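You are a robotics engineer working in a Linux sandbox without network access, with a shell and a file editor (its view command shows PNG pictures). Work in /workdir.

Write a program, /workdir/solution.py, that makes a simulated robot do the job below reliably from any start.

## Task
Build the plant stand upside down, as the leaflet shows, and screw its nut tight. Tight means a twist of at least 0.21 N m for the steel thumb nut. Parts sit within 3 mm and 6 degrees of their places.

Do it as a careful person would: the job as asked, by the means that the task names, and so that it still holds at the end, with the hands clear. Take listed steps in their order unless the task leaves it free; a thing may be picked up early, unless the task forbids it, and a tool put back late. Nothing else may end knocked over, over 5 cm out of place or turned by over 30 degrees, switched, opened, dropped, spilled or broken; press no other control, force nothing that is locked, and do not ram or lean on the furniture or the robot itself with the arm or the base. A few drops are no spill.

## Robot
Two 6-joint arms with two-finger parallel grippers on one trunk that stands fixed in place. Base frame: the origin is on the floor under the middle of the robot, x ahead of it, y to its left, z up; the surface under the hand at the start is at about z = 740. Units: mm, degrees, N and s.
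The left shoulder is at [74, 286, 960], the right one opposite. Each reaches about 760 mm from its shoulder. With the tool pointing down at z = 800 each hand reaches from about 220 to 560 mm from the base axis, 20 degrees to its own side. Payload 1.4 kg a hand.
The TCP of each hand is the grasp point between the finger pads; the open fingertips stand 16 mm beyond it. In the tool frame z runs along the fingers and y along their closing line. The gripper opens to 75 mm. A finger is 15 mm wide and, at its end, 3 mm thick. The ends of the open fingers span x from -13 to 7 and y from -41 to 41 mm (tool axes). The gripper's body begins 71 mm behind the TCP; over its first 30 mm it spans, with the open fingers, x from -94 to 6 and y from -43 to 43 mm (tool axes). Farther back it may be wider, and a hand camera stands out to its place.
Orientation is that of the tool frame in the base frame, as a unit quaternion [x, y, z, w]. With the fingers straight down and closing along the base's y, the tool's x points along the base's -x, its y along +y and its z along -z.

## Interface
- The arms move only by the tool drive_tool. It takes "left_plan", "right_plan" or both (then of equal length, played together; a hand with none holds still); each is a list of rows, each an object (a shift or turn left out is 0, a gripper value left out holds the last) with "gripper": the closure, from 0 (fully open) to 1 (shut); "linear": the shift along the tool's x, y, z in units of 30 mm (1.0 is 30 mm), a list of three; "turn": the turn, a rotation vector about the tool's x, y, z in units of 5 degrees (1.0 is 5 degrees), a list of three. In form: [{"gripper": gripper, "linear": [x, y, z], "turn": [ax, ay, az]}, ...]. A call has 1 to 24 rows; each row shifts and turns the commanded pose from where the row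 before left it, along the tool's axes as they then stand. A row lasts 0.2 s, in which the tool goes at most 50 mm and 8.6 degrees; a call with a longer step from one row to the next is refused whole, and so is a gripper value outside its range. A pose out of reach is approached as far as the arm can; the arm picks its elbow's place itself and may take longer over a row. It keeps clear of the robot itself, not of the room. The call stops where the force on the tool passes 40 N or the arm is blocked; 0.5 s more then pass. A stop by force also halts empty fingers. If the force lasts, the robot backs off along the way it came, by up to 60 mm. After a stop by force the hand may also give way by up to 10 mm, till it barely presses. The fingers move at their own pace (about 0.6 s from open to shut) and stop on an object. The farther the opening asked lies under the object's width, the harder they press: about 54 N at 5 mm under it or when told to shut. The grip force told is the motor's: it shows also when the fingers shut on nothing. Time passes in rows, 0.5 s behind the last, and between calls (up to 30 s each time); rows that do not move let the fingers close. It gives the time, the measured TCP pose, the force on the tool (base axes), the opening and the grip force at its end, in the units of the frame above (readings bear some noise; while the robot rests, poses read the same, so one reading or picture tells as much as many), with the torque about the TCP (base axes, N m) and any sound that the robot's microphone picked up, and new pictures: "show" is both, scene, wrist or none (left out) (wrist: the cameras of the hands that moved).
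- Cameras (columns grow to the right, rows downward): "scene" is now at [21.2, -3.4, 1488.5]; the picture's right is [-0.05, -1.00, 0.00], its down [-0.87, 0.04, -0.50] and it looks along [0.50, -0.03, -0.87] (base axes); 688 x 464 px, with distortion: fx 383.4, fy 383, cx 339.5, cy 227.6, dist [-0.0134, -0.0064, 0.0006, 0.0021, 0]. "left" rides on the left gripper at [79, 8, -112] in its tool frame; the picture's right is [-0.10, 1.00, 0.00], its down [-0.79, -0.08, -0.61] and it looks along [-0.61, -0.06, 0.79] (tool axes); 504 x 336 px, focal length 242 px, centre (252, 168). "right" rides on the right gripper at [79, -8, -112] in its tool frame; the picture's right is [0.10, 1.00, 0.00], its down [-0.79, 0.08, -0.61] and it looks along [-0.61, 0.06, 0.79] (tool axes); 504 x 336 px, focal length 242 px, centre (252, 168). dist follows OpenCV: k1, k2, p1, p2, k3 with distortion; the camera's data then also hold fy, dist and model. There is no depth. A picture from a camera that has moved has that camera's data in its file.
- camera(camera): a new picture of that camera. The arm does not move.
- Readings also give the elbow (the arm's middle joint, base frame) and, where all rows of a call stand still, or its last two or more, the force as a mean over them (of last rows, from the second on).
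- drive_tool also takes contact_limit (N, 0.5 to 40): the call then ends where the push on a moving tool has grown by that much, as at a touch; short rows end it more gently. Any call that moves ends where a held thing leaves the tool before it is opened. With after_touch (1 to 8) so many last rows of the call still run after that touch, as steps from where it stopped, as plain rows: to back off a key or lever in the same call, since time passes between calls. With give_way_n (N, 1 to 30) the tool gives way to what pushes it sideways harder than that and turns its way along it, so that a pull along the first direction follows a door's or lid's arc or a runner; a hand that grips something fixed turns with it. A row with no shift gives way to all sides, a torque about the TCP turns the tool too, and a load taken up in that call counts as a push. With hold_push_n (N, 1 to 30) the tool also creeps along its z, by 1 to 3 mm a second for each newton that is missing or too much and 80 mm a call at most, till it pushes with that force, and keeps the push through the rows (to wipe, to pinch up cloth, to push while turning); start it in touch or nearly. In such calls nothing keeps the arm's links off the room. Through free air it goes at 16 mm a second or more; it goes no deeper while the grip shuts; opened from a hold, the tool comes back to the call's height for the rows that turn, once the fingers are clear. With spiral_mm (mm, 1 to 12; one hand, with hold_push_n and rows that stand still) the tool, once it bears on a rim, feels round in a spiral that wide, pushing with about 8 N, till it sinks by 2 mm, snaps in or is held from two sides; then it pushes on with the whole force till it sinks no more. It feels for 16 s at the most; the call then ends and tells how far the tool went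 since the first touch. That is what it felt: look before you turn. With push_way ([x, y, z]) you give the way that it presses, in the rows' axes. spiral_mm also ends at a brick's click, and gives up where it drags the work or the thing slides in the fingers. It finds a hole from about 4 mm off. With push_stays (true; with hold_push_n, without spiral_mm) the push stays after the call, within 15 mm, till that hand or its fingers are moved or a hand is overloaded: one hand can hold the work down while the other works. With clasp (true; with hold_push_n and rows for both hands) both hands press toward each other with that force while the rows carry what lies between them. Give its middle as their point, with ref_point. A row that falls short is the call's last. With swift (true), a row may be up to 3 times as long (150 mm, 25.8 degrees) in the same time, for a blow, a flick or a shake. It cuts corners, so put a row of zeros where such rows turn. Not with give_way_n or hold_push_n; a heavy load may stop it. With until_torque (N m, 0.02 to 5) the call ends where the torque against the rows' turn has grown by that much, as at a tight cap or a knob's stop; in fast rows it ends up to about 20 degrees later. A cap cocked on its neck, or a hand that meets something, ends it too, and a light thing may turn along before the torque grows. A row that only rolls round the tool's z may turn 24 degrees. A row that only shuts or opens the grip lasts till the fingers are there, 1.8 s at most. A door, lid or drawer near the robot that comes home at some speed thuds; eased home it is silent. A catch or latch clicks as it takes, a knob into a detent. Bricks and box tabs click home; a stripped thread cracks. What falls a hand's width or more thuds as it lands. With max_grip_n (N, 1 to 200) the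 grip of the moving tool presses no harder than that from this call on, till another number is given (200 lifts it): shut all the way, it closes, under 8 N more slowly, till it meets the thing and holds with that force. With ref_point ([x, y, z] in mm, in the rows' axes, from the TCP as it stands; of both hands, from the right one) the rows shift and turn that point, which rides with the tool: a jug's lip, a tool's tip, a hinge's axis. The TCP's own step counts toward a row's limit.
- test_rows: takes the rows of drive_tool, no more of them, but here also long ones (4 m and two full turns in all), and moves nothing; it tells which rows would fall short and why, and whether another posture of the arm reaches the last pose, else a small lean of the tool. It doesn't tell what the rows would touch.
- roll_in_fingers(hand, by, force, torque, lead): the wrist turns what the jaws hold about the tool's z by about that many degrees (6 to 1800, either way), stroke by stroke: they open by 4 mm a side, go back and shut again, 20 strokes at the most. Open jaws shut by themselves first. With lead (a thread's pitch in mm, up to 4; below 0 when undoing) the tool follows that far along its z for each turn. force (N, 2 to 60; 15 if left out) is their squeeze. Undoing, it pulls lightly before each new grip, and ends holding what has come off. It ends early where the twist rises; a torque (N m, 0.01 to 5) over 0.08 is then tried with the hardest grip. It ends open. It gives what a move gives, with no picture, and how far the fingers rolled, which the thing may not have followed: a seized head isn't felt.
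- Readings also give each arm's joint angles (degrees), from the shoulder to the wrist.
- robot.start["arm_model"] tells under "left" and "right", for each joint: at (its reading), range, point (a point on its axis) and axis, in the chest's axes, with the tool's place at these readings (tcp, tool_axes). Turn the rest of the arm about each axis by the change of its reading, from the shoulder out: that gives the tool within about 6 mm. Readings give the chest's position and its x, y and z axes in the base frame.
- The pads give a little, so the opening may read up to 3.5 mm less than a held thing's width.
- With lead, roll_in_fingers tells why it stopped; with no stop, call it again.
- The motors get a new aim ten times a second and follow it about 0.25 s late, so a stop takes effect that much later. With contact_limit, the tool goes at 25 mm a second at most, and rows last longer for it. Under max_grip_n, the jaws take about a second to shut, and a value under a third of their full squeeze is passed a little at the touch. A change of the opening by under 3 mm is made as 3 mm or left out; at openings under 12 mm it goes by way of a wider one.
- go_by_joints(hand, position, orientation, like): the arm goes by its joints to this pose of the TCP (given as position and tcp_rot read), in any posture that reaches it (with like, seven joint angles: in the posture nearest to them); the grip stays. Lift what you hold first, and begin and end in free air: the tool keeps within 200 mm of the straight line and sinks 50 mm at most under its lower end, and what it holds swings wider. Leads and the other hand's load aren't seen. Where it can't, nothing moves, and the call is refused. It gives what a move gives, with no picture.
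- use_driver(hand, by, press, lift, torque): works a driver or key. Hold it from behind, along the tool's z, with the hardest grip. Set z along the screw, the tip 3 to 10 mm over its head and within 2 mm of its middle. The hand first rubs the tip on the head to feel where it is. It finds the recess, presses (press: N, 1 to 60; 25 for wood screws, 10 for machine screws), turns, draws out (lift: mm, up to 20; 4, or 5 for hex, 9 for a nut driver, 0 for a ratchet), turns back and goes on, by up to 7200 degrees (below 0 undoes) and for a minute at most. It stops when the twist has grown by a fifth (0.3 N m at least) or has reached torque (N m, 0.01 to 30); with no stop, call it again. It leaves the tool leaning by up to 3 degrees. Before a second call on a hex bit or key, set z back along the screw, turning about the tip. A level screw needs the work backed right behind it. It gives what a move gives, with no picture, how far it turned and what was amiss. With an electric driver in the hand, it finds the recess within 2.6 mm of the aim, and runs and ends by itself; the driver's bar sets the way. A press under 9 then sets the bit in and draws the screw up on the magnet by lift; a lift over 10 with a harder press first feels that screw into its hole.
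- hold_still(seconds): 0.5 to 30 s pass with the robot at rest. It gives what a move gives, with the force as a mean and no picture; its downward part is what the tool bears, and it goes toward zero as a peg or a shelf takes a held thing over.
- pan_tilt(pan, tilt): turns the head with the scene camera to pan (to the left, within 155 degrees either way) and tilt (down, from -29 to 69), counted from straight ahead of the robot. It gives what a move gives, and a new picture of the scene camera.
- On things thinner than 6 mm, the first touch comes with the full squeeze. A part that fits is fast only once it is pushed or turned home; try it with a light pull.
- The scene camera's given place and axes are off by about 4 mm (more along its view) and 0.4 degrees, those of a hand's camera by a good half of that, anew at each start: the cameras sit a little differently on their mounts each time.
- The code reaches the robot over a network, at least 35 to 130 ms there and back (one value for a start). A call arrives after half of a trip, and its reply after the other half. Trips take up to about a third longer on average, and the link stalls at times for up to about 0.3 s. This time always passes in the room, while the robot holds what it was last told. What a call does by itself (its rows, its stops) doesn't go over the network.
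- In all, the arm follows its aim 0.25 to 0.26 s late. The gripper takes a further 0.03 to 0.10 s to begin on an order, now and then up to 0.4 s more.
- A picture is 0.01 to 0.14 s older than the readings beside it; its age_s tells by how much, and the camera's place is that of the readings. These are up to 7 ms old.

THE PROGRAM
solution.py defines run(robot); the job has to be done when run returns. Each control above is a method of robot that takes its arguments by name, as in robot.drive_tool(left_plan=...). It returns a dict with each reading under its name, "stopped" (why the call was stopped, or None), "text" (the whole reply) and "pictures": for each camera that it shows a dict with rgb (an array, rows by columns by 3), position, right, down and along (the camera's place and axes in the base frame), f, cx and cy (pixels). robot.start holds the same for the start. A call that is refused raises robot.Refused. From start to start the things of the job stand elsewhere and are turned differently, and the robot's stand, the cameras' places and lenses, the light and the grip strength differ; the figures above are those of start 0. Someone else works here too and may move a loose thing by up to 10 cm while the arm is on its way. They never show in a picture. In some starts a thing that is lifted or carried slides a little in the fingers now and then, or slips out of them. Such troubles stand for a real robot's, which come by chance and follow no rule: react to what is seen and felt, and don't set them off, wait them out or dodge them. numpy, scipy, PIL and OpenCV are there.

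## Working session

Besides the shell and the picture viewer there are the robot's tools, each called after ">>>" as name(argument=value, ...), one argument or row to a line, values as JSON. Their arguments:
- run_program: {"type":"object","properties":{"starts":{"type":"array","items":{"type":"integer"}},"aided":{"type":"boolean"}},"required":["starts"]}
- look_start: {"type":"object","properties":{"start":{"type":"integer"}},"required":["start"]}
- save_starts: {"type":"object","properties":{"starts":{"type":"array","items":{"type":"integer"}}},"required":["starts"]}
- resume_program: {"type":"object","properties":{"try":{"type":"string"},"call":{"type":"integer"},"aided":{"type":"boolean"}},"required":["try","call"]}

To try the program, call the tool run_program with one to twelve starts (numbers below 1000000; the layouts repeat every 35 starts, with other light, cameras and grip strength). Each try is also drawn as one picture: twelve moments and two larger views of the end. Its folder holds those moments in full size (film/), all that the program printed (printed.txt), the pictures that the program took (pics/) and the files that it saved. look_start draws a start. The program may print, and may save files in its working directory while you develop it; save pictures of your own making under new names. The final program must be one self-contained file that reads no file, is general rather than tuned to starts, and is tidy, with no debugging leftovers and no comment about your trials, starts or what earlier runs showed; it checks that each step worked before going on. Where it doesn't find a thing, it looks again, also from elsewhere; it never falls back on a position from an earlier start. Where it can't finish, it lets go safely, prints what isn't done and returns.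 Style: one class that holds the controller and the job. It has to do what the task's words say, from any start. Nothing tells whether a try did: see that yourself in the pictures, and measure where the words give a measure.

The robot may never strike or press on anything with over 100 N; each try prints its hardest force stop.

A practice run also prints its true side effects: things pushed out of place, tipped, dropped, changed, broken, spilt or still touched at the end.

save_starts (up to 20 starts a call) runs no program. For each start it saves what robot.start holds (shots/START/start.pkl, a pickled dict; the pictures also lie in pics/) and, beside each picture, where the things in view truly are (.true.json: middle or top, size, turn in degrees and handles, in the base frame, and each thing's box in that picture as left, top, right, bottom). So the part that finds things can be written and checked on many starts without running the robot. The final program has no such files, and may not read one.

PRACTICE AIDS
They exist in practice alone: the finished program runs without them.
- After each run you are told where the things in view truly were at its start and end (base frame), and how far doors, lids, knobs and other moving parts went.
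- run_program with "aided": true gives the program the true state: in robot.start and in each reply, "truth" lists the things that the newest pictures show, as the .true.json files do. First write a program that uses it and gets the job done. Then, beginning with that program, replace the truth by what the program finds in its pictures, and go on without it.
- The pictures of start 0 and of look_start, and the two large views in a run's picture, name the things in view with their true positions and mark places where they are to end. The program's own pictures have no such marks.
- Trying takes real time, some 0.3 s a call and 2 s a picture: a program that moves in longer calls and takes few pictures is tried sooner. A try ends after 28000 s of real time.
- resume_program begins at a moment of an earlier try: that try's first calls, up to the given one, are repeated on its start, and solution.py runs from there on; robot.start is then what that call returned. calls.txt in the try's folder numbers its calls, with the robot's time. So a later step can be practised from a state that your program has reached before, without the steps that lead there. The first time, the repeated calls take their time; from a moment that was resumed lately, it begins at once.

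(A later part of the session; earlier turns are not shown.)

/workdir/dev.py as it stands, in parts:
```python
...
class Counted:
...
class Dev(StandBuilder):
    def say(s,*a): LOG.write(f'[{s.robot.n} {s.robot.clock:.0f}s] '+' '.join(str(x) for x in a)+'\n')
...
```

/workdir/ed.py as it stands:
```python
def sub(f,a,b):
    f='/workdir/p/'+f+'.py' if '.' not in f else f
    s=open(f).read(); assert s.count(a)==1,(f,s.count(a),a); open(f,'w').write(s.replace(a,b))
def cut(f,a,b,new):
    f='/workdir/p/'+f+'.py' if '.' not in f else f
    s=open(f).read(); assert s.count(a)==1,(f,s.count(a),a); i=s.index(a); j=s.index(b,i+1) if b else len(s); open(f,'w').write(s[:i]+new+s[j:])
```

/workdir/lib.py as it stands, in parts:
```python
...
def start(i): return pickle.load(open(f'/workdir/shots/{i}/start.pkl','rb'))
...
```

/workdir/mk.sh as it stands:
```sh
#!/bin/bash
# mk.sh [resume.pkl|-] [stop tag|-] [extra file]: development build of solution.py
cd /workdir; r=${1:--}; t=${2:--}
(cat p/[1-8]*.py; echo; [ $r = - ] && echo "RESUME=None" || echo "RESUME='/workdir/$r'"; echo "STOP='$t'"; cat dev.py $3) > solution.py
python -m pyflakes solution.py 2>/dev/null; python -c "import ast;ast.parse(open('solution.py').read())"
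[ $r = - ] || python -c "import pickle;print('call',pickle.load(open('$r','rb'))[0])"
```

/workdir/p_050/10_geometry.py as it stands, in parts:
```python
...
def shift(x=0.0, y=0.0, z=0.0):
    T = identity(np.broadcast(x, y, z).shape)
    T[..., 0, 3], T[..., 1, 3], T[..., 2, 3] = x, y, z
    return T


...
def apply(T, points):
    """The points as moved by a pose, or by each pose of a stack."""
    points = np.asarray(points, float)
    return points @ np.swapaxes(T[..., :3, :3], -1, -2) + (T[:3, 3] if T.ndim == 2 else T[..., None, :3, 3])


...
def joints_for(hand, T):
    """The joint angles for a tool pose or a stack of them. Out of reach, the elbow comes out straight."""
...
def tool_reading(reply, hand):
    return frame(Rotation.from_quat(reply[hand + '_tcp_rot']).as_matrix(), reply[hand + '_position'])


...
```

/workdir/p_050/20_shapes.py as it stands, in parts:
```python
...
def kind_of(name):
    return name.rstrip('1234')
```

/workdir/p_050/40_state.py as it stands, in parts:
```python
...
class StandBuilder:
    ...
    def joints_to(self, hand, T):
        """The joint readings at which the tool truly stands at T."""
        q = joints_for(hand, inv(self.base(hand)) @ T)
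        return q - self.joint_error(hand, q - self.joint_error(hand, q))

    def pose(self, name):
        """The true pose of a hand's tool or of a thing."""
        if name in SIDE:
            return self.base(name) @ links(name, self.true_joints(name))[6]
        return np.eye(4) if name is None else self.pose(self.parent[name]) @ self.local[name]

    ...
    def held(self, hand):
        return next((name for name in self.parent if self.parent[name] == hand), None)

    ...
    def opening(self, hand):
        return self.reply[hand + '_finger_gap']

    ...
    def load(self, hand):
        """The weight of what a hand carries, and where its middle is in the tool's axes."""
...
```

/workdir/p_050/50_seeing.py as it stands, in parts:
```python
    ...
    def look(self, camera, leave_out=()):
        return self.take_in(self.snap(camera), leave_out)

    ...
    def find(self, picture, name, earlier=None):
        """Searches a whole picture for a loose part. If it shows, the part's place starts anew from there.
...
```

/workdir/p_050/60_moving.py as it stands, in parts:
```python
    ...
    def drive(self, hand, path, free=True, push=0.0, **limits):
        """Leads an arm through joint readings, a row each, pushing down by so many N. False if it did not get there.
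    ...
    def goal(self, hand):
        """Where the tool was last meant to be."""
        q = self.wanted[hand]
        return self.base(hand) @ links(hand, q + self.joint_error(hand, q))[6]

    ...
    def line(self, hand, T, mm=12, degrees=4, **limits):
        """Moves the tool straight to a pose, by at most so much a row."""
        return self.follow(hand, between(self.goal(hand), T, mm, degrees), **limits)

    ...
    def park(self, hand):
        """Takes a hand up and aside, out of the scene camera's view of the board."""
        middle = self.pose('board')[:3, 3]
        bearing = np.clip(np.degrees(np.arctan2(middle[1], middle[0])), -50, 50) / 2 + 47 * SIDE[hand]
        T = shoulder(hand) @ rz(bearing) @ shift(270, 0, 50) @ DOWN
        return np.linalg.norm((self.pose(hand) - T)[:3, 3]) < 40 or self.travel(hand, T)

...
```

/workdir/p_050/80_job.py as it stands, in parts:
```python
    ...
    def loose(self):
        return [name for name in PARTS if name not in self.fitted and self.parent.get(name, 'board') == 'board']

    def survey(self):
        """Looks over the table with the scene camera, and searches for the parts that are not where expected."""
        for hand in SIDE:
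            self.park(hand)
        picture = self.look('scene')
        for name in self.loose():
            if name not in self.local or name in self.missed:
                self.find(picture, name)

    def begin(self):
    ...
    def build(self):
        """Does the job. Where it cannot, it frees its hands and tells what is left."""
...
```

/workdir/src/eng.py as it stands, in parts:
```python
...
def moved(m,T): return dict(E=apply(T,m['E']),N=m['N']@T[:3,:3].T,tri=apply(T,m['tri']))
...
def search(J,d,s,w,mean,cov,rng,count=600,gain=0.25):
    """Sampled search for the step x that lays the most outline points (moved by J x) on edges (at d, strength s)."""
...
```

>>> resume_program(
  try="050_start366",
  call=47,
)

```text
start 366: the program ran to its end; ended at 93 s after 0 calls; force stops 1, the hardest at 40 N; side effects: stand top is still touched; picture: runs/053_start366/film.png
truly, at the start (base frame, mm): round stand top middle [346.0, 9.0, 839.0], turned -66.0 degrees; maple cleat middle [280.0, 302.0, 761.0], turned -92.0 degrees; turned pillar middle [448.0, 349.0, 815.0], turned 87.0 degrees; curved walnut leg middle [453.0, -170.0, 810.0], turned -1.0 degrees; curved walnut leg middle [452.0, -226.0, 810.0], turned -1.0 degrees; curved walnut leg middle [451.0, -282.0, 810.0], turned -1.0 degrees; curved walnut leg middle [451.0, -338.0, 810.0], turned -1.0 degrees; brass leg plate middle [543.0, -77.0, 758.0], turned 18.0 degrees; steel thumb nut middle [360.0, 379.0, 760.0], turned 30.0 degrees; pillar holder middle [515.0, 289.0, 763.0], turned -91.0 degrees; leg holder middle [427.0, -253.0, 768.0], turned -91.0 degrees; plant stand board middle [431.0, 1.0, 746.0], turned -91.0 degrees
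truly, at the end (base frame, mm): round stand top middle [401.0, 49.0, 839.0], turned -114.0 degrees; maple cleat middle [280.0, 302.0, 761.0], turned -92.0 degrees; turned pillar middle [448.0, 349.0, 815.0], turned 87.0 degrees; curved walnut leg middle [453.0, -170.0, 810.0], turned -1.0 degrees; curved walnut leg middle [452.0, -226.0, 810.0], turned -1.0 degrees; curved walnut leg middle [451.0, -282.0, 810.0], turned -1.0 degrees; curved walnut leg middle [451.0, -338.0, 810.0], turned -1.0 degrees; brass leg plate middle [543.0, -77.0, 758.0], turned 18.0 degrees; steel thumb nut middle [360.0, 379.0, 760.0], turned 30.0 degrees; plant stand board middle [431.0, 1.0, 746.0], turned -91.0 degrees; pillar holder middle [515.0, 289.0, 763.0], turned -91.0 degrees; leg holder middle [427.0, -253.0, 768.0], turned -91.0 degrees; plant stand leaflet middle [729.0, -94.0, 873.0], turned -94.0 degrees
stopped in row 4 (left hand): the force on the tool passed its limit at 40 N (the readings are from after the stop); the commanded pose is now the measured one [361.5, 62.8, 929.0] [4.9, -0.9, 1.2] [246.9, -498.1, 1009.2] [0.6, 0.2, 0.1]
```

```bash
cd /workdir && cat > solution.py <<'EOF'
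def run(robot):
    r = robot.start
    print(r['text'][:900])
    robot.camera(camera='left'); robot.camera(camera='scene')
EOF
grep -n "def let_go" -A24 p/80_job.py; grep -n "def set_down" -A22 p/80_job.py; grep -n "def reach" -A22 p/60_moving.py; grep -n "def travel" -A62 p/60_moving.py; cat runs/050_start366/pics/056_left.json | tr -d ' \n'; ls runs/053_start366/film
```

```text
181:    def let_go(self, hand, width):
182-        """Takes the strain out of an arm, opens its fingers and draws them back."""
183-        self.drive(hand, [self.joints[hand]], free=False)
184-        self.grip(hand, min(width + 14, FULL_OPENING))
185-        self.line(hand, backed_off(self.goal(hand), 45))
186-
187-    def measure_held(self, hand, *cameras):
188-        """Measures a held part anew, since it may have slid in the fingers."""
189-        self.loosen(self.held(hand), (0.7, 0.15, 0.7), (0.3, 1.0, 0.3), self.pose(hand))
190-        for camera in cameras:
191-            self.look(camera)
192-
193-    def jolt(self):
194-        """Allows for the stand and its loose-fitting parts having been nudged."""
195-        self.loosen('top', (1, 1, 0), (0, 0, 0.8))
196-        for name in self.fitted:
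197-            self.loosen(name, (0.15, 0.15, 0), (0.1, 0.1, 0.5))
198-
199-    def fetch(self, name, choice):
200-        """Takes a part in a chosen way, if it is not held yet, and lifts it. False if it is not held then."""
201-        _, hand, grasp, width, _ = choice
202-        if self.held(hand) != name and self.take(name, hand, grasp, width):
203-            self.line(hand, shift(z=50) @ self.goal(hand), mm=8)
204-            if self.holding(hand):
205-                self.measure_held(hand, hand)
209:    def set_down(self, hand, target):
210-        """Lowers what a hand holds onto the board, and lets it go."""
211-        name = self.held(hand)
212-        down = between(self.goal(hand), shift(z=-1) @ target @ inv(self.local[name]), 3, 4)
213-        self.follow(hand, np.r_[down, [down[-1]] * 3], free=False,
214-                    push=np.r_[np.zeros(len(down)), 0.3, 0.6, 0.9] * self.load(hand)[0])
215-        if self.holding(hand):
216-            self.put(name, 'board', inv(self.pose('board')) @ target, spread((3, 3, 0.3), (0.25, 0.25, 3)))
217-        self.let_go(hand, max(self.width[hand], 20))
218-        self.look(hand)
219-
220-    def move_part(self, name, target):
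221-        """Sets a part down at a target."""
222-        choice = self.choose(name, way_down(target))
223-        if choice and self.fetch(name, choice):
224-            hand = choice[1]
225-            if self.reach(hand, shift(z=40) @ target @ inv(self.local[name])) and self.holding(hand):
226-                self.measure_held(hand, hand)
227-                self.line(hand, shift(z=12) @ target @ inv(self.local[name]))
228-                self.set_down(hand, target)
229-
230-    def put_down(self, hand):
231-        """Gets rid of what a hand holds, from as low as can be."""
212:    def reach(self, hand, T):
213-        """Travels to a pose, if need be after parking the other hand."""
214-        return (self.travel(hand, T)
215-                or (self.holding(hand) is not False and self.park(OTHER[hand]) and self.travel(hand, T)))
216-
217-    def park(self, hand):
218-        """Takes a hand up and aside, out of the scene camera's view of the board."""
219-        middle = self.pose('board')[:3, 3]
220-        bearing = np.clip(np.degrees(np.arctan2(middle[1], middle[0])), -50, 50) / 2 + 47 * SIDE[hand]
221-        T = shoulder(hand) @ rz(bearing) @ shift(270, 0, 50) @ DOWN
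222-        return np.linalg.norm((self.pose(hand) - T)[:3, 3]) < 40 or self.travel(hand, T)
223-
224-    def go_and_see(self, hand, targets, ranges, heights, cost, keep_off=()):
225-        """Takes a hand's camera to where it has a free view of points. False if it finds no such place."""
226-        for _ in range(4):
227-            T = self.viewpoint(hand, targets, ranges, heights, cost, keep_off)
228-            if T is None or self.travel(hand, T):
229-                return T is not None
230-            self.failed[hand].append(T)
231-        return False
232-
233-    def viewpoint(self, hand, targets, ranges, heights, cost, keep_off):
234-        """The best tool pose for a view of points, at given ranges and heights in degrees. None if there is none."""
194:    def travel(self, hand, T):
195-        """Takes the tool to a pose through free air. False if there is no way or the arm was stopped."""
196-        for count, margin in ((60, 12), (200, 7)):
197-            route = self.route(hand, self.joints_to(hand, T), count, margin)
198-            if route is not None:
199-                break
200-        else:
201-            return False
202-        path = []
203-        for a, b in zip(route, route[1:]):
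204-            tools = links(hand, np.linspace(a, b, 21))[6]
205-            steps = inv(tools[:-1]) @ tools[1:]
206-            rows = 20 * max(np.linalg.norm(steps[:, :3, 3], axis=1).max() / (34 if self.held(hand) else 44),
207-                            angle_of(steps).max() / 7.8)
208-            speed = np.r_[0.4, np.ones(max(int(np.ceil(rows - 0.95)), 0)), 0.4, 0.15]
209-            path += list(a + (b - a) * (np.cumsum(speed) / speed.sum())[:, None])
210-        return self.drive(hand, path)
211-
212-    def reach(self, hand, T):
213-        """Travels to a pose, if need be after parking the other hand."""
214-        return (self.travel(hand, T)
215-                or (self.holding(hand) is not False and self.park(OTHER[hand]) and self.travel(hand, T)))
216-
217-    def park(self, hand):
218-        """Takes a hand up and aside, out of the scene camera's view of the board."""
219-        middle = self.pose('board')[:3, 3]
220-        bearing = np.clip(np.degrees(np.arctan2(middle[1], middle[0])), -50, 50) / 2 + 47 * SIDE[hand]
221-        T = shoulder(hand) @ rz(bearing) @ shift(270, 0, 50) @ DOWN
222-        return np.linalg.norm((self.pose(hand) - T)[:3, 3]) < 40 or self.travel(hand, T)
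223-
224-    def go_and_see(self, hand, targets, ranges, heights, cost, keep_off=()):
225-        """Takes a hand's camera to where it has a free view of points. False if it finds no such place."""
226-        for _ in range(4):
227-            T = self.viewpoint(hand, targets, ranges, heights, cost, keep_off)
228-            if T is None or self.travel(hand, T):
229-                return T is not None
230-            self.failed[hand].append(T)
231-        return False
232-
233-    def viewpoint(self, hand, targets, ranges, heights, cost, keep_off):
234-        """The best tool pose for a view of points, at given ranges and heights in degrees. None if there is none."""
235-        middle = targets.mean(0)
236-        bearing, height, reach, roll = grid(np.arange(0, 360, 15), heights, ranges, np.arange(-150, 151, 30))
237-        sights = shift(*middle) @ rz(bearing) @ ry(90 + height) @ shift(z=-reach)
238-        tools = sights @ rz(90 + roll) @ rx(-19) @ inv(MOUNT[hand])
239-        q = self.joints_to(hand, tools)
240-        costs = np.abs(q - self.wanted[hand]) @ [1, 1, 0.7, 0.5, 0.5, 0.4] / 100 + (reach - min(ranges)) / 60
241-        costs += (ramp(joint_room(q), 18, 5) + cost(sights[:, :3, 2]) + np.abs(roll) / 300
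242-                  + self.mistrust(hand, tools, 4))
243-        order = np.argsort(costs)
244-        order = order[joint_room(q[order]) > 5][:900]
245-        solids, points = self.obstacles(hand) + list(keep_off), hand_skin(hand, self.opening(hand))
246-        screen = np.concatenate([apply(self.pose(name), MESH[kind_of(name)]['faces']) for name in self.local]
247-                                + [faces_of([BEAM] + self.arm_solids(OTHER[hand])),
248-                                   apply(self.pose(OTHER[hand]),
249-                                         fingers_mesh(self.opening(OTHER[hand]), FINGER_BULK)['faces'])])
250-        best = (np.inf, None)
251-        for first in range(0, len(order), 30):
252-            some = order[first:first + 30]
253-            if costs[some[0]] > best[0]:
254-                break
255-            for i in some[self.clearance(hand, q[some], points, solids) > min(18 + 1.5 * self.doubt(hand), 39)]:
256-                view = inv(tools[i] @ MOUNT[hand])
{"position":[354.3,107.5,1058.4],"right":[0.9869,-0.157,0.0361],"down":[-0.1299,-0.643,0.7547],"along":[-0.0953,-0.7495,-0.6551],"f":242.2,"cx":252.0,"cy":168.0,"age_s":0.048}00_0s.png
01_6s.png
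02_25s.png
03_31s.png
04_41s.png
05_48s.png
06_63s.png
07_69s.png
08_75s.png
09_80s.png
10_91s.png
11_93s.png
```

>>> resume_program(
  try="050_start366",
  call=46,
)

```text
start 366: the program ran to its end; ended at 91 s after 2 calls; force stops 0; side effects: none; picture: runs/054_start366/film.png
truly, at the start (base frame, mm): round stand top middle [346.0, 9.0, 839.0], turned -66.0 degrees; maple cleat middle [280.0, 302.0, 761.0], turned -92.0 degrees; turned pillar middle [448.0, 349.0, 815.0], turned 87.0 degrees; curved walnut leg middle [453.0, -170.0, 810.0], turned -1.0 degrees; curved walnut leg middle [452.0, -226.0, 810.0], turned -1.0 degrees; curved walnut leg middle [451.0, -282.0, 810.0], turned -1.0 degrees; curved walnut leg middle [451.0, -338.0, 810.0], turned -1.0 degrees; brass leg plate middle [543.0, -77.0, 758.0], turned 18.0 degrees; steel thumb nut middle [360.0, 379.0, 760.0], turned 30.0 degrees; pillar holder middle [515.0, 289.0, 763.0], turned -91.0 degrees; leg holder middle [427.0, -253.0, 768.0], turned -91.0 degrees; plant stand board middle [431.0, 1.0, 746.0], turned -91.0 degrees
truly, at the end (base frame, mm): round stand top middle [346.0, 9.0, 839.0], turned -111.0 degrees; maple cleat middle [280.0, 302.0, 761.0], turned -92.0 degrees; curved walnut leg middle [453.0, -170.0, 810.0], turned -1.0 degrees; curved walnut leg middle [452.0, -226.0, 810.0], turned -1.0 degrees; curved walnut leg middle [451.0, -282.0, 810.0], turned -1.0 degrees; curved walnut leg middle [451.0, -338.0, 810.0], turned -1.0 degrees; brass leg plate middle [543.0, -77.0, 758.0], turned 18.0 degrees; plant stand board middle [431.0, 1.0, 746.0], turned -91.0 degrees; leg holder middle [427.0, -253.0, 768.0], turned -91.0 degrees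; pillar holder middle [515.0, 289.0, 763.0], turned -91.0 degrees; plant stand leaflet middle [729.0, -94.0, 873.0], turned -94.0 degrees
clock: 91.2
left_position: [342.6, 8.4, 964.3]
left_tcp_rot: [0.725, 0.681, -0.068, 0.076]
left_ft_force: [0.0, 1.1, -1.1]
left_mean force: [-1.47, 0.72, -1.55]
left_ft_torque: [-0.03, -0.04, 0.0]
left_finger_gap: 69.9
left_gripper_force: 0.0
left_joint angles: [47.2, 28.9, 0.0, 70.7, 71.6, 82.3, -45.8]
left_elbow: [160.0, 191.9, 1191.0]
right_position: [246.7, -498.1, 1009.3]
right_tcp_rot: [0.415, 0.91, 0.006, 0.0]
right_ft_force: [0.0, -0.1, -0.3]
right_mean force: [0.26, 0.18, -0.16]
right_ft_torque: [-0.01, -0.06, 0.05]
right_finger_gap: 75.1
right_gripper_force: 0.0
right_joint angles: [-47.4, 10.2, 0.0, 86.8, 83.3, 89.3, 1.7]
right_elbow: [105.0, -349.1, 1220.0]
left joints allow a turn about the tool's z of: [70.0, -170.0]
chest position: [-0.0, 0.0, 960.1]
chest axes: [[1.0, 0.0, 0.0], [0.0, 1.0, 0.0], [0.0, 0.0, 1.0]]
head pan, tilt: [9.7, 60.0]
```

```bash
cd /workdir && cp clean_050.py solution.py; sed -n '/def obstacles/,/def travel/p' p/60_moving.py; grep -n "def hand_skin" -A22 p/25_hand.py; grep -n "def finger_solids" -B12 -A10 p/25_hand.py; grep -n "def distance" -A22 p/*.py | head -40
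```

```text
    def obstacles(self, hand, leave_out=(), other_arm=True):
        things = [name for name in self.local if name not in [*leave_out, *self.riders(hand)]]
        solids = self.solids(things) + moved_solids(self.pose('board'), [TABLE, *BACKDROP]) + TRUNK
        other = OTHER[hand]
        if other_arm:
            solids += self.arm_room(other)
        return solids

    def arm_room(self, hand, tools=()):
        """The room that an arm takes up where it stands, and at tool poses that it is going to."""
        solids = self.arm_solids(hand) + moved_solids(self.pose(hand), finger_solids(self.opening(hand)))
        for T in tools:
            solids += (self.arm_solids(hand, self.joints_to(hand, T))
                       + moved_solids(T, finger_solids(self.opening(hand))))
        return [(pose, half + 24, rounding + 24) for pose, half, rounding in solids]

    def make_room(self, hand, tools):
        """Parks the other hand if it is near tool poses that this one is going to."""
        points = np.r_[hand_skin(hand, FULL_OPENING), self.carried(hand)]
        if self.clearance(hand, self.joints_to(hand, np.array(tools)), points, self.arm_room(OTHER[hand])).min() < 14:
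            self.park(OTHER[hand])

    def carried(self, carrier):
        """Points all over a thing, or over what a hand holds, and over all that rides on it, in its axes."""
        points = [apply(inv(self.pose(carrier)) @ self.pose(name), SKIN[kind_of(name)])
                  for name in self.riders(carrier) if name not in SIDE]
        return np.concatenate(points + [np.zeros((0, 3))])

    def clearance(self, hand, q, points, solids):
        """For each row of joint readings: how far the arm, and points that ride with its tool, are from solids."""
        frames = self.base(hand) @ np.array(links(hand, q + self.joint_error(hand, q)))
        result = distance(apply(frames[6], points).reshape(-1, 3), solids, 40).reshape(len(q), len(points)).min(1)
        result = np.minimum(result, body_room(hand, q) - 3)
        balls = np.concatenate([apply(frames[link], centres) for link, _, centres in ARM_BALLS], 1)
        radii = np.concatenate([[radius] * len(centres) for _, radius, centres in ARM_BALLS])
        return np.minimum(result, (distance(balls.reshape(-1, 3), solids, 90).reshape(balls.shape[:2]) - radii).min(1))

    def doubt(self, hand):
        """How unsure the tool's place over the board is, in mm."""
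        slopes = self.relative_slopes(hand, self.slopes('board'))[:3]
        return np.sqrt(np.trace(slopes @ self.covariance @ slopes.T))

    def route(self, hand, goal, count, margin):
        """Joint readings from here to a goal, between which the arm and its load keep clear. None if none.

        The way leads over poses above its ends and so many random ones.
        """
        start, solids = self.wanted[hand], self.obstacles(hand)
        points = np.r_[hand_skin(hand, self.opening(hand)), self.carried(hand),
                       self.carried(hand)[::2] - 10 * self.pose(hand)[2, :3]]
        ends = np.array([start, goal])
        tools = self.base(hand) @ links(hand, ends + self.joint_error(hand, ends))[6]
        margin, at_ends = min(margin + 1.5 * self.doubt(hand), 38), self.clearance(hand, ends, points, solids)
        lifted = np.array([shift(z=up) @ T @ shift(z=-back) for T in tools
                           for up, back in ((50, 0), (110, 0), (190, 0), (30, 50), (90, 70), (170, 90))])
        share, width = self.rng.uniform(size=(count, 1)), self.rng.uniform(0.4, 1.6, (count, 1))
        scattered = (start + (goal - start) * share
                     + width * self.rng.normal([0, -18, 5, 0, 0, 0], [14, 14, 20, 22, 14, 14], (count, 6)))
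        stops = np.r_[self.joints_to(hand, lifted), scattered]
        stops = stops[joint_room(stops) > 3]
        nodes = np.r_[ends, stops[self.clearance(hand, stops, points, solids) > margin]]
        length = np.linalg.norm((nodes[:, None] - nodes) * [8, 8, 6, 4, 3, 2], axis=2)

        def open_between(a, b):
            q = np.linspace(nodes[a], nodes[b], int(length[a, b] / 14) + 3)
            marks = apply(links(hand, q)[6], [(0, 0, 0), (80, 0, -110)])[:, None]
            away = np.linalg.norm(marks - apply(links(hand, ends)[6], [(0, 0, 0), (80, 0, -110)]), axis=3).max(2)
            needed = np.minimum(margin, (at_ends - 1.5 + 0.12 * away).min(1))
            return all((self.clearance(hand, q[part], points, solids) > needed[part]).all()
                       for part in (slice(2, None, 4), slice(None)))

        queue, before = [(0, 0, 0, 0)], {}
        for _ in range(6 * count):
            if not queue or 1 in before:
                break
            _, cost, node, origin = heapq.heappop(queue)
            if node not in before and (node == 0 or open_between(origin, node)):
                before[node] = origin
                for other in set(range(len(nodes))) - set(before):
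                    so_far = cost + length[node, other] + 40
                    heapq.heappush(queue, (so_far + 1.5 * length[other, 1], so_far, other, node))
        if 1 not in before:
            return None
        chain = [1]
        while chain[-1]:
            chain.append(before[chain[-1]])
        return nodes[chain[::-1]]

    def travel(self, hand, T):
55:def hand_skin(hand, opening):
56-    finger = FINGER_SKIN + [0, opening / 2, 0]
57-    return np.r_[finger, finger * [1, -1, 1], BODY_SKIN[hand]]
58-
59-
60-def body_room(hand, q):
61-    """For each row of joint readings: how far the hand is from the robot's body, and the wrist from the first axis."""
62-    frames = links(hand, q)
63-    balls = apply(frames[6], HAND_BALLS[:, :3])
64-    fixed = distance(balls.reshape(-1, 3), [TRUNK[1], post(41, -110, 20, pose=shoulder(hand))], 90)
65-    fixed = np.minimum(fixed, distance(balls.reshape(-1, 3), [BEAM], 90) + 7).reshape(balls.shape[:2])
66-    on_arm = apply(inv(frames[1]) @ frames[6], HAND_BALLS[:, :3])
67-    upper_arm = np.linalg.norm(on_arm - np.clip(on_arm[..., 2:], 0, 264) * UP, axis=2) - 38
68-    wrist_out = ((frames[4] - frames[0])[:, :3, 3] * frames[0][:, :3, 0]).sum(1)
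69-    return np.minimum((np.minimum(fixed, upper_arm) - HAND_BALLS[:, 3]).min(1), wrist_out - 50)
70-
71-
26-    return loft([rectangle(x0, x1, side * (opening / 2 + inner), side * (opening / 2 + outer), z)
27-                 for z, x0, x1, inner, outer in sections])
28-
29-
30-def fingers_mesh(opening, sections):
31-    return join(finger_mesh(opening, 1, sections), finger_mesh(opening, -1, sections))
32-
33-
34-def lens_solid(hand):
35-    return block(-14, 14, -14, 14, -24, 2, pose=MOUNT[hand])
36-
37-
38:def finger_solids(opening):
39-    return [block(root[1], root[2], *sorted((s * opening / 2, s * (opening / 2 + root[4]))), root[0], tip[0])
40-            for tip, root in zip(FINGER_BULK, FINGER_BULK[1:]) for s in (1, -1)]
41-
42-
43-def moved_solids(T, solids):
44-    return [(T @ pose, half, rounding) for pose, half, rounding in solids]
45-
46-
47-def faces_of(solids):
48-    return np.concatenate([loft(corners(solid))['faces'] for solid in solids])
p/20_shapes.py:90:def distance(points, solids, far=60.0):
p/20_shapes.py-91-    """The signed distance of each point from the nearest solid, or far if that is less."""
p/20_shapes.py-92-    result = np.full(len(points), far, float)
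p/20_shapes.py-93-    x, y, z = np.ascontiguousarray(points.T)
p/20_shapes.py-94-    for pose, half, rounding in solids:
p/20_shapes.py-95-        (cx, cy, cz), (ex, ey, ez) = pose[:3, 3], np.abs(pose[:3, :3]) @ half + far
p/20_shapes.py-96-        near = np.flatnonzero(np.abs(z - cz) < ez)
p/20_shapes.py-97-        near = near[(np.abs(x[near] - cx) < ex) & (np.abs(y[near] - cy) < ey)]
p/20_shapes.py-98-        out = np.abs((points[near] - pose[:3, 3]) @ pose[:3, :3]) - half + [rounding, rounding, 0]
p/20_shapes.py-99-        side = signed_length(out[:, 0], out[:, 1]) - rounding
p/20_shapes.py-100-        result[near] = np.minimum(result[near], signed_length(side, out[:, 2]))
p/20_shapes.py-101-    return result
p/20_shapes.py-102-
p/20_shapes.py-103-
p/20_shapes.py-104-def core(surface, solids):
p/20_shapes.py-105-    """Points spread through the inside of solids, whose surface is given."""
p/20_shapes.py-106-    points = np.stack(grid(*np.linspace(surface.min(0), surface.max(0), 11).T), -1)
p/20_shapes.py-107-    return points[distance(points, solids) < 0]
p/20_shapes.py-108-
p/20_shapes.py-109-
p/20_shapes.py-110-def signed_length(a, b):
p/20_shapes.py-111-    return np.hypot(np.maximum(a, 0), np.maximum(b, 0)) + np.minimum(np.maximum(a, b), 0)
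p/20_shapes.py-112-
```

```bash
cd /workdir && python - <<'EOF'
import cv2,numpy as np,glob
fs=sorted(glob.glob('runs/054_start366/pics/*.png'))[-2:]+['runs/053_start366/film/10_91s.png','runs/053_start366/film/11_93s.png']
print(fs)
ims=[cv2.resize(cv2.imread(f),(688,464)) for f in fs]
cv2.imwrite('m330.png',np.vstack([np.hstack(ims[:2]),np.hstack(ims[2:])]))
EOF
```

```text
['runs/054_start366/pics/061_left.png', 'runs/054_start366/pics/062_scene.png', 'runs/053_start366/film/10_91s.png', 'runs/053_start366/film/11_93s.png']
```

View /workdir/m330.png

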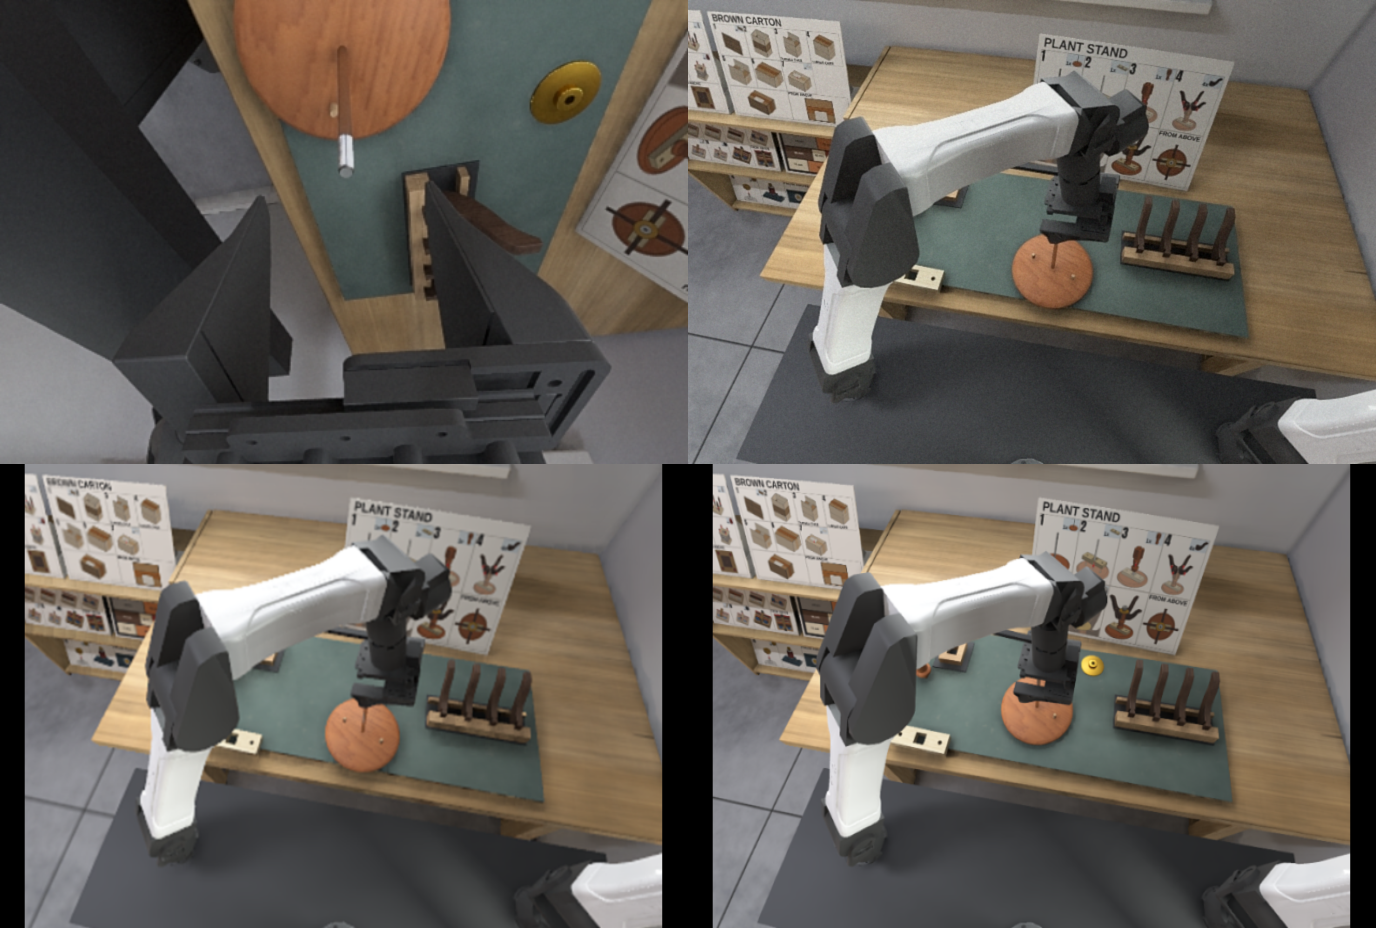

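```bash
cd /workdir && cat > solution.py <<'EOF'
import numpy as np
from scipy.spatial.transform import Rotation
def run(robot):
    R = Rotation.from_quat(robot.start['left_tcp_rot']).as_matrix()
    def go(d, n=1):
        r = robot.drive_tool(left_plan=[{'linear': list(R.T @ np.array(d, float) / 30 / n)}] * n, show='scene')
        print(r['clock'], r['stopped'], r['left_position'], r['left_ft_force'], [(x['centre'], x['yaw']) for x in r['truth'] if 'top' in x['name']])
    go((0, 0, 25))
    for _ in range(5):
        go((4, 30, 0), 2)
    go((-20, 90, -40), 4)
EOF
```

```text
(no output)
```

>>> resume_program(
  try="050_start366",
  call=46,
  aided=true,
)

```text
start 366: the program ran to its end; ended at 98 s after 7 calls; force stops 0; side effects: none; picture: runs/055_start366/film.png
truly, at the start (base frame, mm): round stand top middle [346.0, 9.0, 839.0], turned -66.0 degrees; maple cleat middle [280.0, 302.0, 761.0], turned -92.0 degrees; turned pillar middle [448.0, 349.0, 815.0], turned 87.0 degrees; curved walnut leg middle [453.0, -170.0, 810.0], turned -1.0 degrees; curved walnut leg middle [452.0, -226.0, 810.0], turned -1.0 degrees; curved walnut leg middle [451.0, -282.0, 810.0], turned -1.0 degrees; curved walnut leg middle [451.0, -338.0, 810.0], turned -1.0 degrees; brass leg plate middle [543.0, -77.0, 758.0], turned 18.0 degrees; steel thumb nut middle [360.0, 379.0, 760.0], turned 30.0 degrees; pillar holder middle [515.0, 289.0, 763.0], turned -91.0 degrees; leg holder middle [427.0, -253.0, 768.0], turned -91.0 degrees; plant stand board middle [431.0, 1.0, 746.0], turned -91.0 degrees
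truly, at the end (base frame, mm): round stand top middle [414.0, 60.0, 839.0], turned -113.0 degrees; maple cleat middle [280.0, 302.0, 761.0], turned -92.0 degrees; turned pillar middle [448.0, 349.0, 815.0], turned 87.0 degrees; curved walnut leg middle [453.0, -170.0, 810.0], turned -1.0 degrees; curved walnut leg middle [452.0, -226.0, 810.0], turned -1.0 degrees; curved walnut leg middle [451.0, -282.0, 810.0], turned -1.0 degrees; curved walnut leg middle [451.0, -338.0, 810.0], turned -1.0 degrees; brass leg plate middle [543.0, -77.0, 758.0], turned 18.0 degrees; steel thumb nut middle [360.0, 379.0, 760.0], turned 30.0 degrees; pillar holder middle [515.0, 289.0, 763.0], turned -91.0 degrees; plant stand board middle [431.0, 1.0, 746.0], turned -91.0 degrees; leg holder middle [427.0, -253.0, 768.0], turned -91.0 degrees
92.0 None [342.3, 8.9, 993.4] [-6.0, 5.4, -3.9] [([346.0, 9.0, 839.0], -111.0)]
93.0 None [346.7, 37.0, 990.9] [5.9, -6.4, 4.2] [([412.0, 59.0, 839.0], -113.0)]
93.9 None [351.0, 69.3, 991.5] [3.0, -3.8, 2.9] [([414.0, 60.0, 839.0], -113.0)]
95.0 None [355.4, 99.3, 991.2] [-1.3, -0.3, -0.2] [([414.0, 60.0, 839.0], -113.0)]
96.0 None [360.2, 127.5, 993.8] [2.9, -3.1, 1.7] [([414.0, 60.0, 839.0], -113.0)]
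96.9 None [364.8, 157.9, 992.8] [5.6, -3.6, 1.8] [([414.0, 60.0, 839.0], -113.0)]
98.3 None [342.7, 249.4, 952.2] [3.8, -1.6, 3.6] [([414.0, 60.0, 839.0], -113.0)]
```

```bash
cd /workdir && cp clean_050.py solution.py
```

```text
(no output)
```

```bash
cd /workdir && export OMP_NUM_THREADS=1 OPENBLAS_NUM_THREADS=1; cat > fx35.py <<'EOF'
from ed import *
sub('60_moving','''        return self.drive(hand, path)

''','''        arrived = self.drive(hand, path)
        if not arrived and 'force' in (self.reply['stopped'] or ''):
            self.back_away(hand)
        return arrived

    def back_away(self, hand):
        """Lifts a hand that has met something on its way, and looks what has moved."""
        self.line(hand, shift(z=50) @ self.goal(hand), mm=8)
        self.search(self.look(hand))
        self.search(self.look('scene'))

''')
sub('80_job','''    def survey(self):
        """Looks over the table with the scene camera, and searches for the parts that are not where expected."""
        for hand in SIDE:
            self.park(hand)
        picture = self.look('scene')
        for name in self.loose():
            if name not in self.local or name in self.missed:
                self.find(picture, name)
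''','''    def search(self, picture):
        """Searches a picture for the parts that are not where expected."""
        for name in self.loose():
            if name not in self.local or name in self.missed:
                self.find(picture, name)

    def survey(self):
        """Looks over the whole table with the scene camera."""
        for hand in SIDE:
            self.park(hand)
        self.search(self.look('scene'))
''')
EOF
python fx35.py; sed -n '/def __init__/,/def /p' p/40_state.py; cat > xbump.py <<'EOF'

class Bumper(Dev):
    first=True
    def route(s,h,goal,*a):
        r=super().route(h,goal,*a)
        if s.first and r is not None:
            s.first=False; s.say('FORCED DIP')
            return np.array([r[0],s.joints_to(h,shift(25,75,-52)@s.goal(h)),*r[1:]])
        return r
def run(robot):
    b=Bumper(Counted(type('R',(),{'start':pickle.load(open('/workdir/shots/0/start.pkl','rb')),'Refused':0})()))
    d,p=pickle.load(open('/workdir/runs/051_start366/pk/044.pkl','rb')); b.__dict__.update(d); b.robot=Counted(robot); b.robot.n=46; b.trace=None
    b.reply=robot.start
    for h in SIDE:
        b.aim[h]=tool_reading(b.reply,h); b.joints[h]=b.wanted[h]=joints_for(h,b.aim[h]); b.closure[h]=1-b.opening(h)/75
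    b.look('left')
    try: b.build()
    except KeyboardInterrupt: pass
    except Exception: print(traceback.format_exc()[-600:])
    print('fitted',b.fitted)
EOF
./mk.sh - pillar_done xbump.py
```

```text
    def __init__(self, robot):
        self.robot = robot
        self.reply = robot.start
        self.rng = np.random.default_rng(0)
        priors = {(hand, error): prior for hand in SIDE for error, prior in ARM_ERRORS.items()}
        priors['scene', 'mount'] = spread((3, 3, 6), 0.4)
        priors.update({name: np.zeros((6, 6)) for name in ['board', *HOLDERS, *PARTS]})
        self.slot = {key: slice(6 * i, 6 * i + 6) for i, key in enumerate(priors)}
        self.errors = np.zeros(6 * len(priors))
        self.covariance = np.zeros((len(self.errors), len(self.errors)))
        for key, prior in priors.items():
            self.covariance[self.slot[key], self.slot[key]] = prior
        self.parent, self.local = {}, {}
        self.seen, self.missed = set(), set()
        self.false_leads = []
        self.board_colour = {}
        self.head = camera_reading(robot.start['pictures']['scene'])
        self.aim = {hand: tool_reading(self.reply, hand) for hand in SIDE}
        self.joints = {hand: joints_for(hand, self.aim[hand]) for hand in SIDE}
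        self.wanted = dict(self.joints)
        self.slack = {hand: np.zeros(6) for hand in SIDE}
        self.way = {hand: np.zeros(6) for hand in SIDE}
        self.trim = {hand: np.zeros(6) for hand in SIDE}
        self.closure = {hand: 0.0 for hand in SIDE}
        self.width = {hand: 0.0 for hand in SIDE}
        self.finger_looks = {hand: 0 for hand in SIDE}
        self.failed = {hand: [] for hand in SIDE}
        self.fitted = []
        self.unsettled = {}  # The seats of parts that are on the stand, but not yet seen to be home.

    # ------------------------------------------------------------ where things are

    def error(self, owner, what):
```

>>> resume_program(
  try="050_start366",
  call=46,
)

```text
start 366: the program ran to its end; ended at 163 s after 37 calls; force stops 0; side effects: none; picture: runs/056_start366/film.png
truly, at the start (base frame, mm): round stand top middle [346.0, 9.0, 839.0], turned -66.0 degrees; maple cleat middle [280.0, 302.0, 761.0], turned -92.0 degrees; turned pillar middle [448.0, 349.0, 815.0], turned 87.0 degrees; curved walnut leg middle [453.0, -170.0, 810.0], turned -1.0 degrees; curved walnut leg middle [452.0, -226.0, 810.0], turned -1.0 degrees; curved walnut leg middle [451.0, -282.0, 810.0], turned -1.0 degrees; curved walnut leg middle [451.0, -338.0, 810.0], turned -1.0 degrees; brass leg plate middle [543.0, -77.0, 758.0], turned 18.0 degrees; steel thumb nut middle [360.0, 379.0, 760.0], turned 30.0 degrees; pillar holder middle [515.0, 289.0, 763.0], turned -91.0 degrees; leg holder middle [427.0, -253.0, 768.0], turned -91.0 degrees; plant stand board middle [431.0, 1.0, 746.0], turned -91.0 degrees
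truly, at the end (base frame, mm): round stand top middle [531.0, 35.0, 839.0], turned -124.0 degrees; maple cleat middle [335.0, 221.0, 761.0], turned 112.0 degrees; turned pillar middle [448.0, 349.0, 815.0], turned 87.0 degrees; curved walnut leg middle [453.0, -170.0, 810.0], turned -1.0 degrees; curved walnut leg middle [452.0, -226.0, 810.0], turned -1.0 degrees; curved walnut leg middle [451.0, -282.0, 810.0], turned -1.0 degrees; curved walnut leg middle [451.0, -338.0, 810.0], turned -1.0 degrees; brass leg plate middle [544.0, -79.0, 758.0], turned 15.0 degrees; steel thumb nut middle [360.0, 379.0, 760.0], turned 30.0 degrees; leg holder middle [427.0, -253.0, 768.0], turned -91.0 degrees; pillar holder middle [515.0, 289.0, 763.0], turned -91.0 degrees
Stopped: -0.0013333333333331865 is not a number from 0 to 1. Not fitted: cleat, pillar, leg1, leg2, leg3, leg4, plate, nut. The nut is not tight.
fitted []
```

```bash
cd /workdir && cp clean_050.py solution.py; grep -v "   at " runs/056_start366/log.txt | cut -c1-200 | sed -n 1,40p
```

```text
[47 0s] look left doubt 0.7 board:0.84/53/0 rack:0.77/221/1 top:0.63/256/3 leg1:0.63/56/0 leg4:0.72/17/0 plate:0.83/86/1 
[47 0s] FORCED DIP
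[49 95s] look left doubt 0.5 board:0.72/13/1 socket:0.88/48/0 pillar:0.65/18/2 nut:0.51/21/2 
[49 95s] find cleat True [279.1 304.  752.5] yaw 88 tilt 0 cleat:0.98/260/0
[51 101s] look left doubt 0.5 board:0.80/93/2 rack:0.78/89/0 socket:0.89/41/3 top:0.20/217/2 WIDE-top:0.24/219/10 leg1:0.62/58/0 leg2:0.59/36/0 leg3:0.66/31/0 leg4:0.82/31/1 nut:0.65/26/1 MISSED top
[51 101s] find cleat True [279.2 303.  751.7] yaw 88 tilt 0 cleat:0.92/265/0
[51 101s] locate cleat True
[53 106s] look scene  board:0.72/161/0 rack:0.82/317/0 socket:0.77/148/0 top:0.19/223/3 WIDE-top:0.19/223/0 cleat:0.74/115/1 pillar:0.79/142/0 leg1:0.68/75/0 leg2:0.65/77/0 leg3:0.58/76/0 leg4:0.62/74
[53 106s] find top True [414.7  61.7 752.4] yaw 66 tilt 0 top:0.73/227/0
[55 110s] look left doubt 0.5 board:0.91/54/0 rack:0.79/222/1 socket:0.85/148/1 leg1:0.66/57/0 leg2:0.68/59/0 leg3:0.68/62/0 leg4:0.72/67/0 plate:0.84/79/1 
[55 110s] find top True [413.8  61.3 753. ] yaw 67 tilt 0 top:0.69/423/0
[55 110s] locate top True
[57 113s] look left doubt 0.5 board:0.71/54/1 top:0.63/113/2 pillar:0.84/45/0 
[57 113s] find cleat True [279.5 303.6 752.7] yaw 88 tilt 3 cleat:0.96/289/0
[59 119s] look left doubt 0.5 board:0.85/20/0 socket:0.91/101/0 top:0.58/87/1 pillar:0.80/32/2 nut:0.80/36/0 
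[59 119s] find cleat True [278.9 304.1 753.4] yaw 88 tilt 1 cleat:0.98/246/1
[59 119s] locate cleat True
[59 119s] take cleat left lean 30 [-5.   0.  21.4]
[61 123s] look left doubt 0.5 socket:0.94/53/0 top:0.54/36/0 cleat:0.97/256/1 pillar:0.79/70/0 nut:0.76/47/1 
[63 125s] look left doubt 0.5 top:0.82/15/1 cleat:0.97/268/2 pillar:0.80/21/0 nut:0.67/29/1 
[65 127s]  took True gap 43.3 [ 0.8 -0.   0.1  0.   0.2 -0. ]
[67 129s] look left doubt 0.5 board:0.90/18/1 socket:0.93/63/3 top:0.57/29/2 cleat:0.95/199/0 pillar:0.82/79/0 nut:0.81/61/1 
[67 129s] MARK cleat_held
[70 137s] look left doubt 0.6 board:0.86/69/0 rack:0.79/74/0 top:0.63/102/0 cleat:0.83/197/54 WIDE-cleat:0.87/196/3 plate:0.85/89/1 
[73 142s] STOPPED -0.0013333333333331865 is not a number from 0 to 1
[73 142s] put down cleat
[73 142s] move part cleat [413.8  62.8 801.3] -> [333.2 223.9 752.5] [ 0. -0.  1.]
[76 152s] look left doubt 0.5 board:0.82/27/1 socket:0.86/218/3 top:0.06/114/0 WIDE-top:0.08/101/3 cleat:0.91/196/1 pillar:0.79/130/2 MISSED top
[82 159s] look left doubt 0.4 board:0.83/29/0 socket:0.87/222/3 top:0.03/50/0 WIDE-top:0.05/66/1 cleat:0.98/252/1 pillar:0.81/141/1 MISSED top
```

```bash
cd /workdir && sed -n '/def put_down/,/def move_stand/p' p/80_job.py; grep -n "^SEATS" -B2 -A10 p/37_grasps.py; sed -n '/def build/,$p' p/80_job.py
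```

```text
    def put_down(self, hand):
        """Gets rid of what a hand holds, from as low as can be."""
        name = self.held(hand)
        target = self.choose_touchdown(name)
        if target is not None:
            self.move_part(name, target)
        if self.held(hand):
            self.attach(name, 'board')
            self.let_go(hand, self.width[hand])
        self.missed.add(name)

    def shove(self, name):
        """Pushes a part that cannot be grasped a little way with the fingertips. False if there is no way to."""
        choice = self.choose_shove(name)
        if choice:
            hand, first, last = choice
            self.make_room(hand, [first, last])
            self.grip(hand, 12)
            if self.reach(hand, backed_off(first, 45)):
                if self.line(hand, first, mm=8):
                    self.line(hand, last, mm=6, free=False, contact_limit=15)
                self.line(hand, backed_off(self.goal(hand), 60))
            self.missed.add(name)
        return bool(choice)

    def move_stand(self, target):
67-
68-# Where each part belongs: on which part, in which poses, and how far above these it first meets the stand.
69:SEATS = {
70-    'cleat': ('top', shift(z=15.8) @ rz(np.array([0, 180])), ROD_TIP - 15.8),
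71-    'pillar': ('top', shift(z=17.9) @ rz(np.arange(0, 360, 90)), ROD_TIP - 17.9),
72-    'leg': ('pillar', rz(np.arange(0, 360, 90)) @ shift(25.0, 0, 87.2), 39.8),
73-    'plate': ('top', shift(z=144.9) @ rz(np.arange(0, 360, 15)), ROD_TIP - 144.9),
74-    'nut': ('top', shift(z=164.4) @ rz(np.arange(0, 360, 15)), ROD_TIP - 164.4),
75-}
76-LEG_SAG = shift(-0.5, 0, -0.3) @ ry(2.2)  # how a leg hangs in the play of its slot
77-NUT_HOME = shift(z=156.9)  # The nut's seat is where its thread begins; from there it is screwed down to here.
78-TWIST = 0.34  # N m: what the nut is tightened to, with room for the reading's error
79-
    def build(self):
        """Does the job. Where it cannot, it frees its hands and tells what is left."""
        try:
            if 'board' not in self.local:
                self.begin()
                self.mark('begun')
            for names in (['cleat'], ['pillar'], LEGS, ['plate'], ['nut']):
                self.add_all(names)
            self.tighten()
            self.mark('tight')
        except Exception as trouble:
            left = [name for name in PARTS[1:] if not self.is_home(name)]
            print(f'Stopped: {trouble}. Not fitted: {", ".join(left) or "nothing"}. The nut is not tight.')
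            self.say('STOPPED', trouble)
            self.empty_hands()
        if 'board' in self.local:
            for hand in SIDE:
                self.park(hand)
```

```bash
cd /workdir && cat > fx36.py <<'EOF'
from ed import *
sub('80_job','''        """Gets rid of what a hand holds, from as low as can be."""
        name = self.held(hand)
''','''        """Gets rid of what a hand holds, from as low as can be. What may be on the stand is drawn off it first."""
        name = self.held(hand)
        x, y, z = apply(inv(self.pose('top')) @ self.pose(name), SKIN[kind_of(name)]).T
        if name != 'top' and np.hypot(x, y).min() < 30 and z.min() < ROD_TIP:
            self.line(hand, shift(z=ROD_TIP + 20 - z.min()) @ self.goal(hand), mm=6)
''')
EOF
python fx36.py; cat > xbump.py <<'EOF'

class Bumper(Dev):
    def lower(s,name,*a):
        super().lower(name,*a)
        if name=='pillar': raise ValueError('test fault with the pillar on the rod')
def run(robot):
    b=Bumper(Counted(type('R',(),{'start':pickle.load(open('/workdir/shots/0/start.pkl','rb')),'Refused':0})()))
    d,p=pickle.load(open('/workdir/runs/051_start366/pk/044.pkl','rb')); b.__dict__.update(d); b.robot=Counted(robot); b.robot.n=47; b.trace=None
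    b.reply=robot.start
    for h in SIDE:
        b.aim[h]=tool_reading(b.reply,h); b.joints[h]=b.wanted[h]=joints_for(h,b.aim[h]); b.closure[h]=max(1-b.opening(h)/75,0)
    print('force' in (b.reply['stopped'] or ''))
    b.back_away('left')
    try: b.build()
    except KeyboardInterrupt: pass
    except Exception: print(traceback.format_exc()[-600:])
    print('fitted',b.fitted)
EOF
./mk.sh - - xbump.py
```

```text
(no output)
```

>>> resume_program(
  try="050_start366",
  call=47,
)

```text
start 366: the program ran to its end; ended at 228 s after 103 calls; force stops 1, the hardest at 40 N; side effects: none; picture: runs/057_start366/film.png
truly, at the start (base frame, mm): round stand top middle [346.0, 9.0, 839.0], turned -66.0 degrees; maple cleat middle [280.0, 302.0, 761.0], turned -92.0 degrees; turned pillar middle [448.0, 349.0, 815.0], turned 87.0 degrees; curved walnut leg middle [453.0, -170.0, 810.0], turned -1.0 degrees; curved walnut leg middle [452.0, -226.0, 810.0], turned -1.0 degrees; curved walnut leg middle [451.0, -282.0, 810.0], turned -1.0 degrees; curved walnut leg middle [451.0, -338.0, 810.0], turned -1.0 degrees; brass leg plate middle [543.0, -77.0, 758.0], turned 18.0 degrees; steel thumb nut middle [360.0, 379.0, 760.0], turned 30.0 degrees; pillar holder middle [515.0, 289.0, 763.0], turned -91.0 degrees; leg holder middle [427.0, -253.0, 768.0], turned -91.0 degrees; plant stand board middle [431.0, 1.0, 746.0], turned -91.0 degrees
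truly, at the end (base frame, mm): round stand top middle [403.0, 50.0, 839.0], turned -114.0 degrees; maple cleat middle [403.0, 50.0, 777.0], turned 67.0 degrees; turned pillar middle [353.0, 242.0, 816.0], turned 66.0 degrees; curved walnut leg middle [453.0, -170.0, 810.0], turned -1.0 degrees; curved walnut leg middle [452.0, -226.0, 810.0], turned -1.0 degrees; curved walnut leg middle [451.0, -282.0, 810.0], turned -1.0 degrees; curved walnut leg middle [451.0, -338.0, 810.0], turned -1.0 degrees; brass leg plate middle [543.0, -77.0, 758.0], turned 18.0 degrees; steel thumb nut middle [360.0, 379.0, 760.0], turned 30.0 degrees; leg holder middle [427.0, -253.0, 768.0], turned -91.0 degrees; pillar holder middle [515.0, 289.0, 763.0], turned -91.0 degrees
True
Stopped: test fault with the pillar on the rod. Not fitted: pillar, leg1, leg2, leg3, leg4, plate, nut. The nut is not tight.
fitted ['cleat']
```

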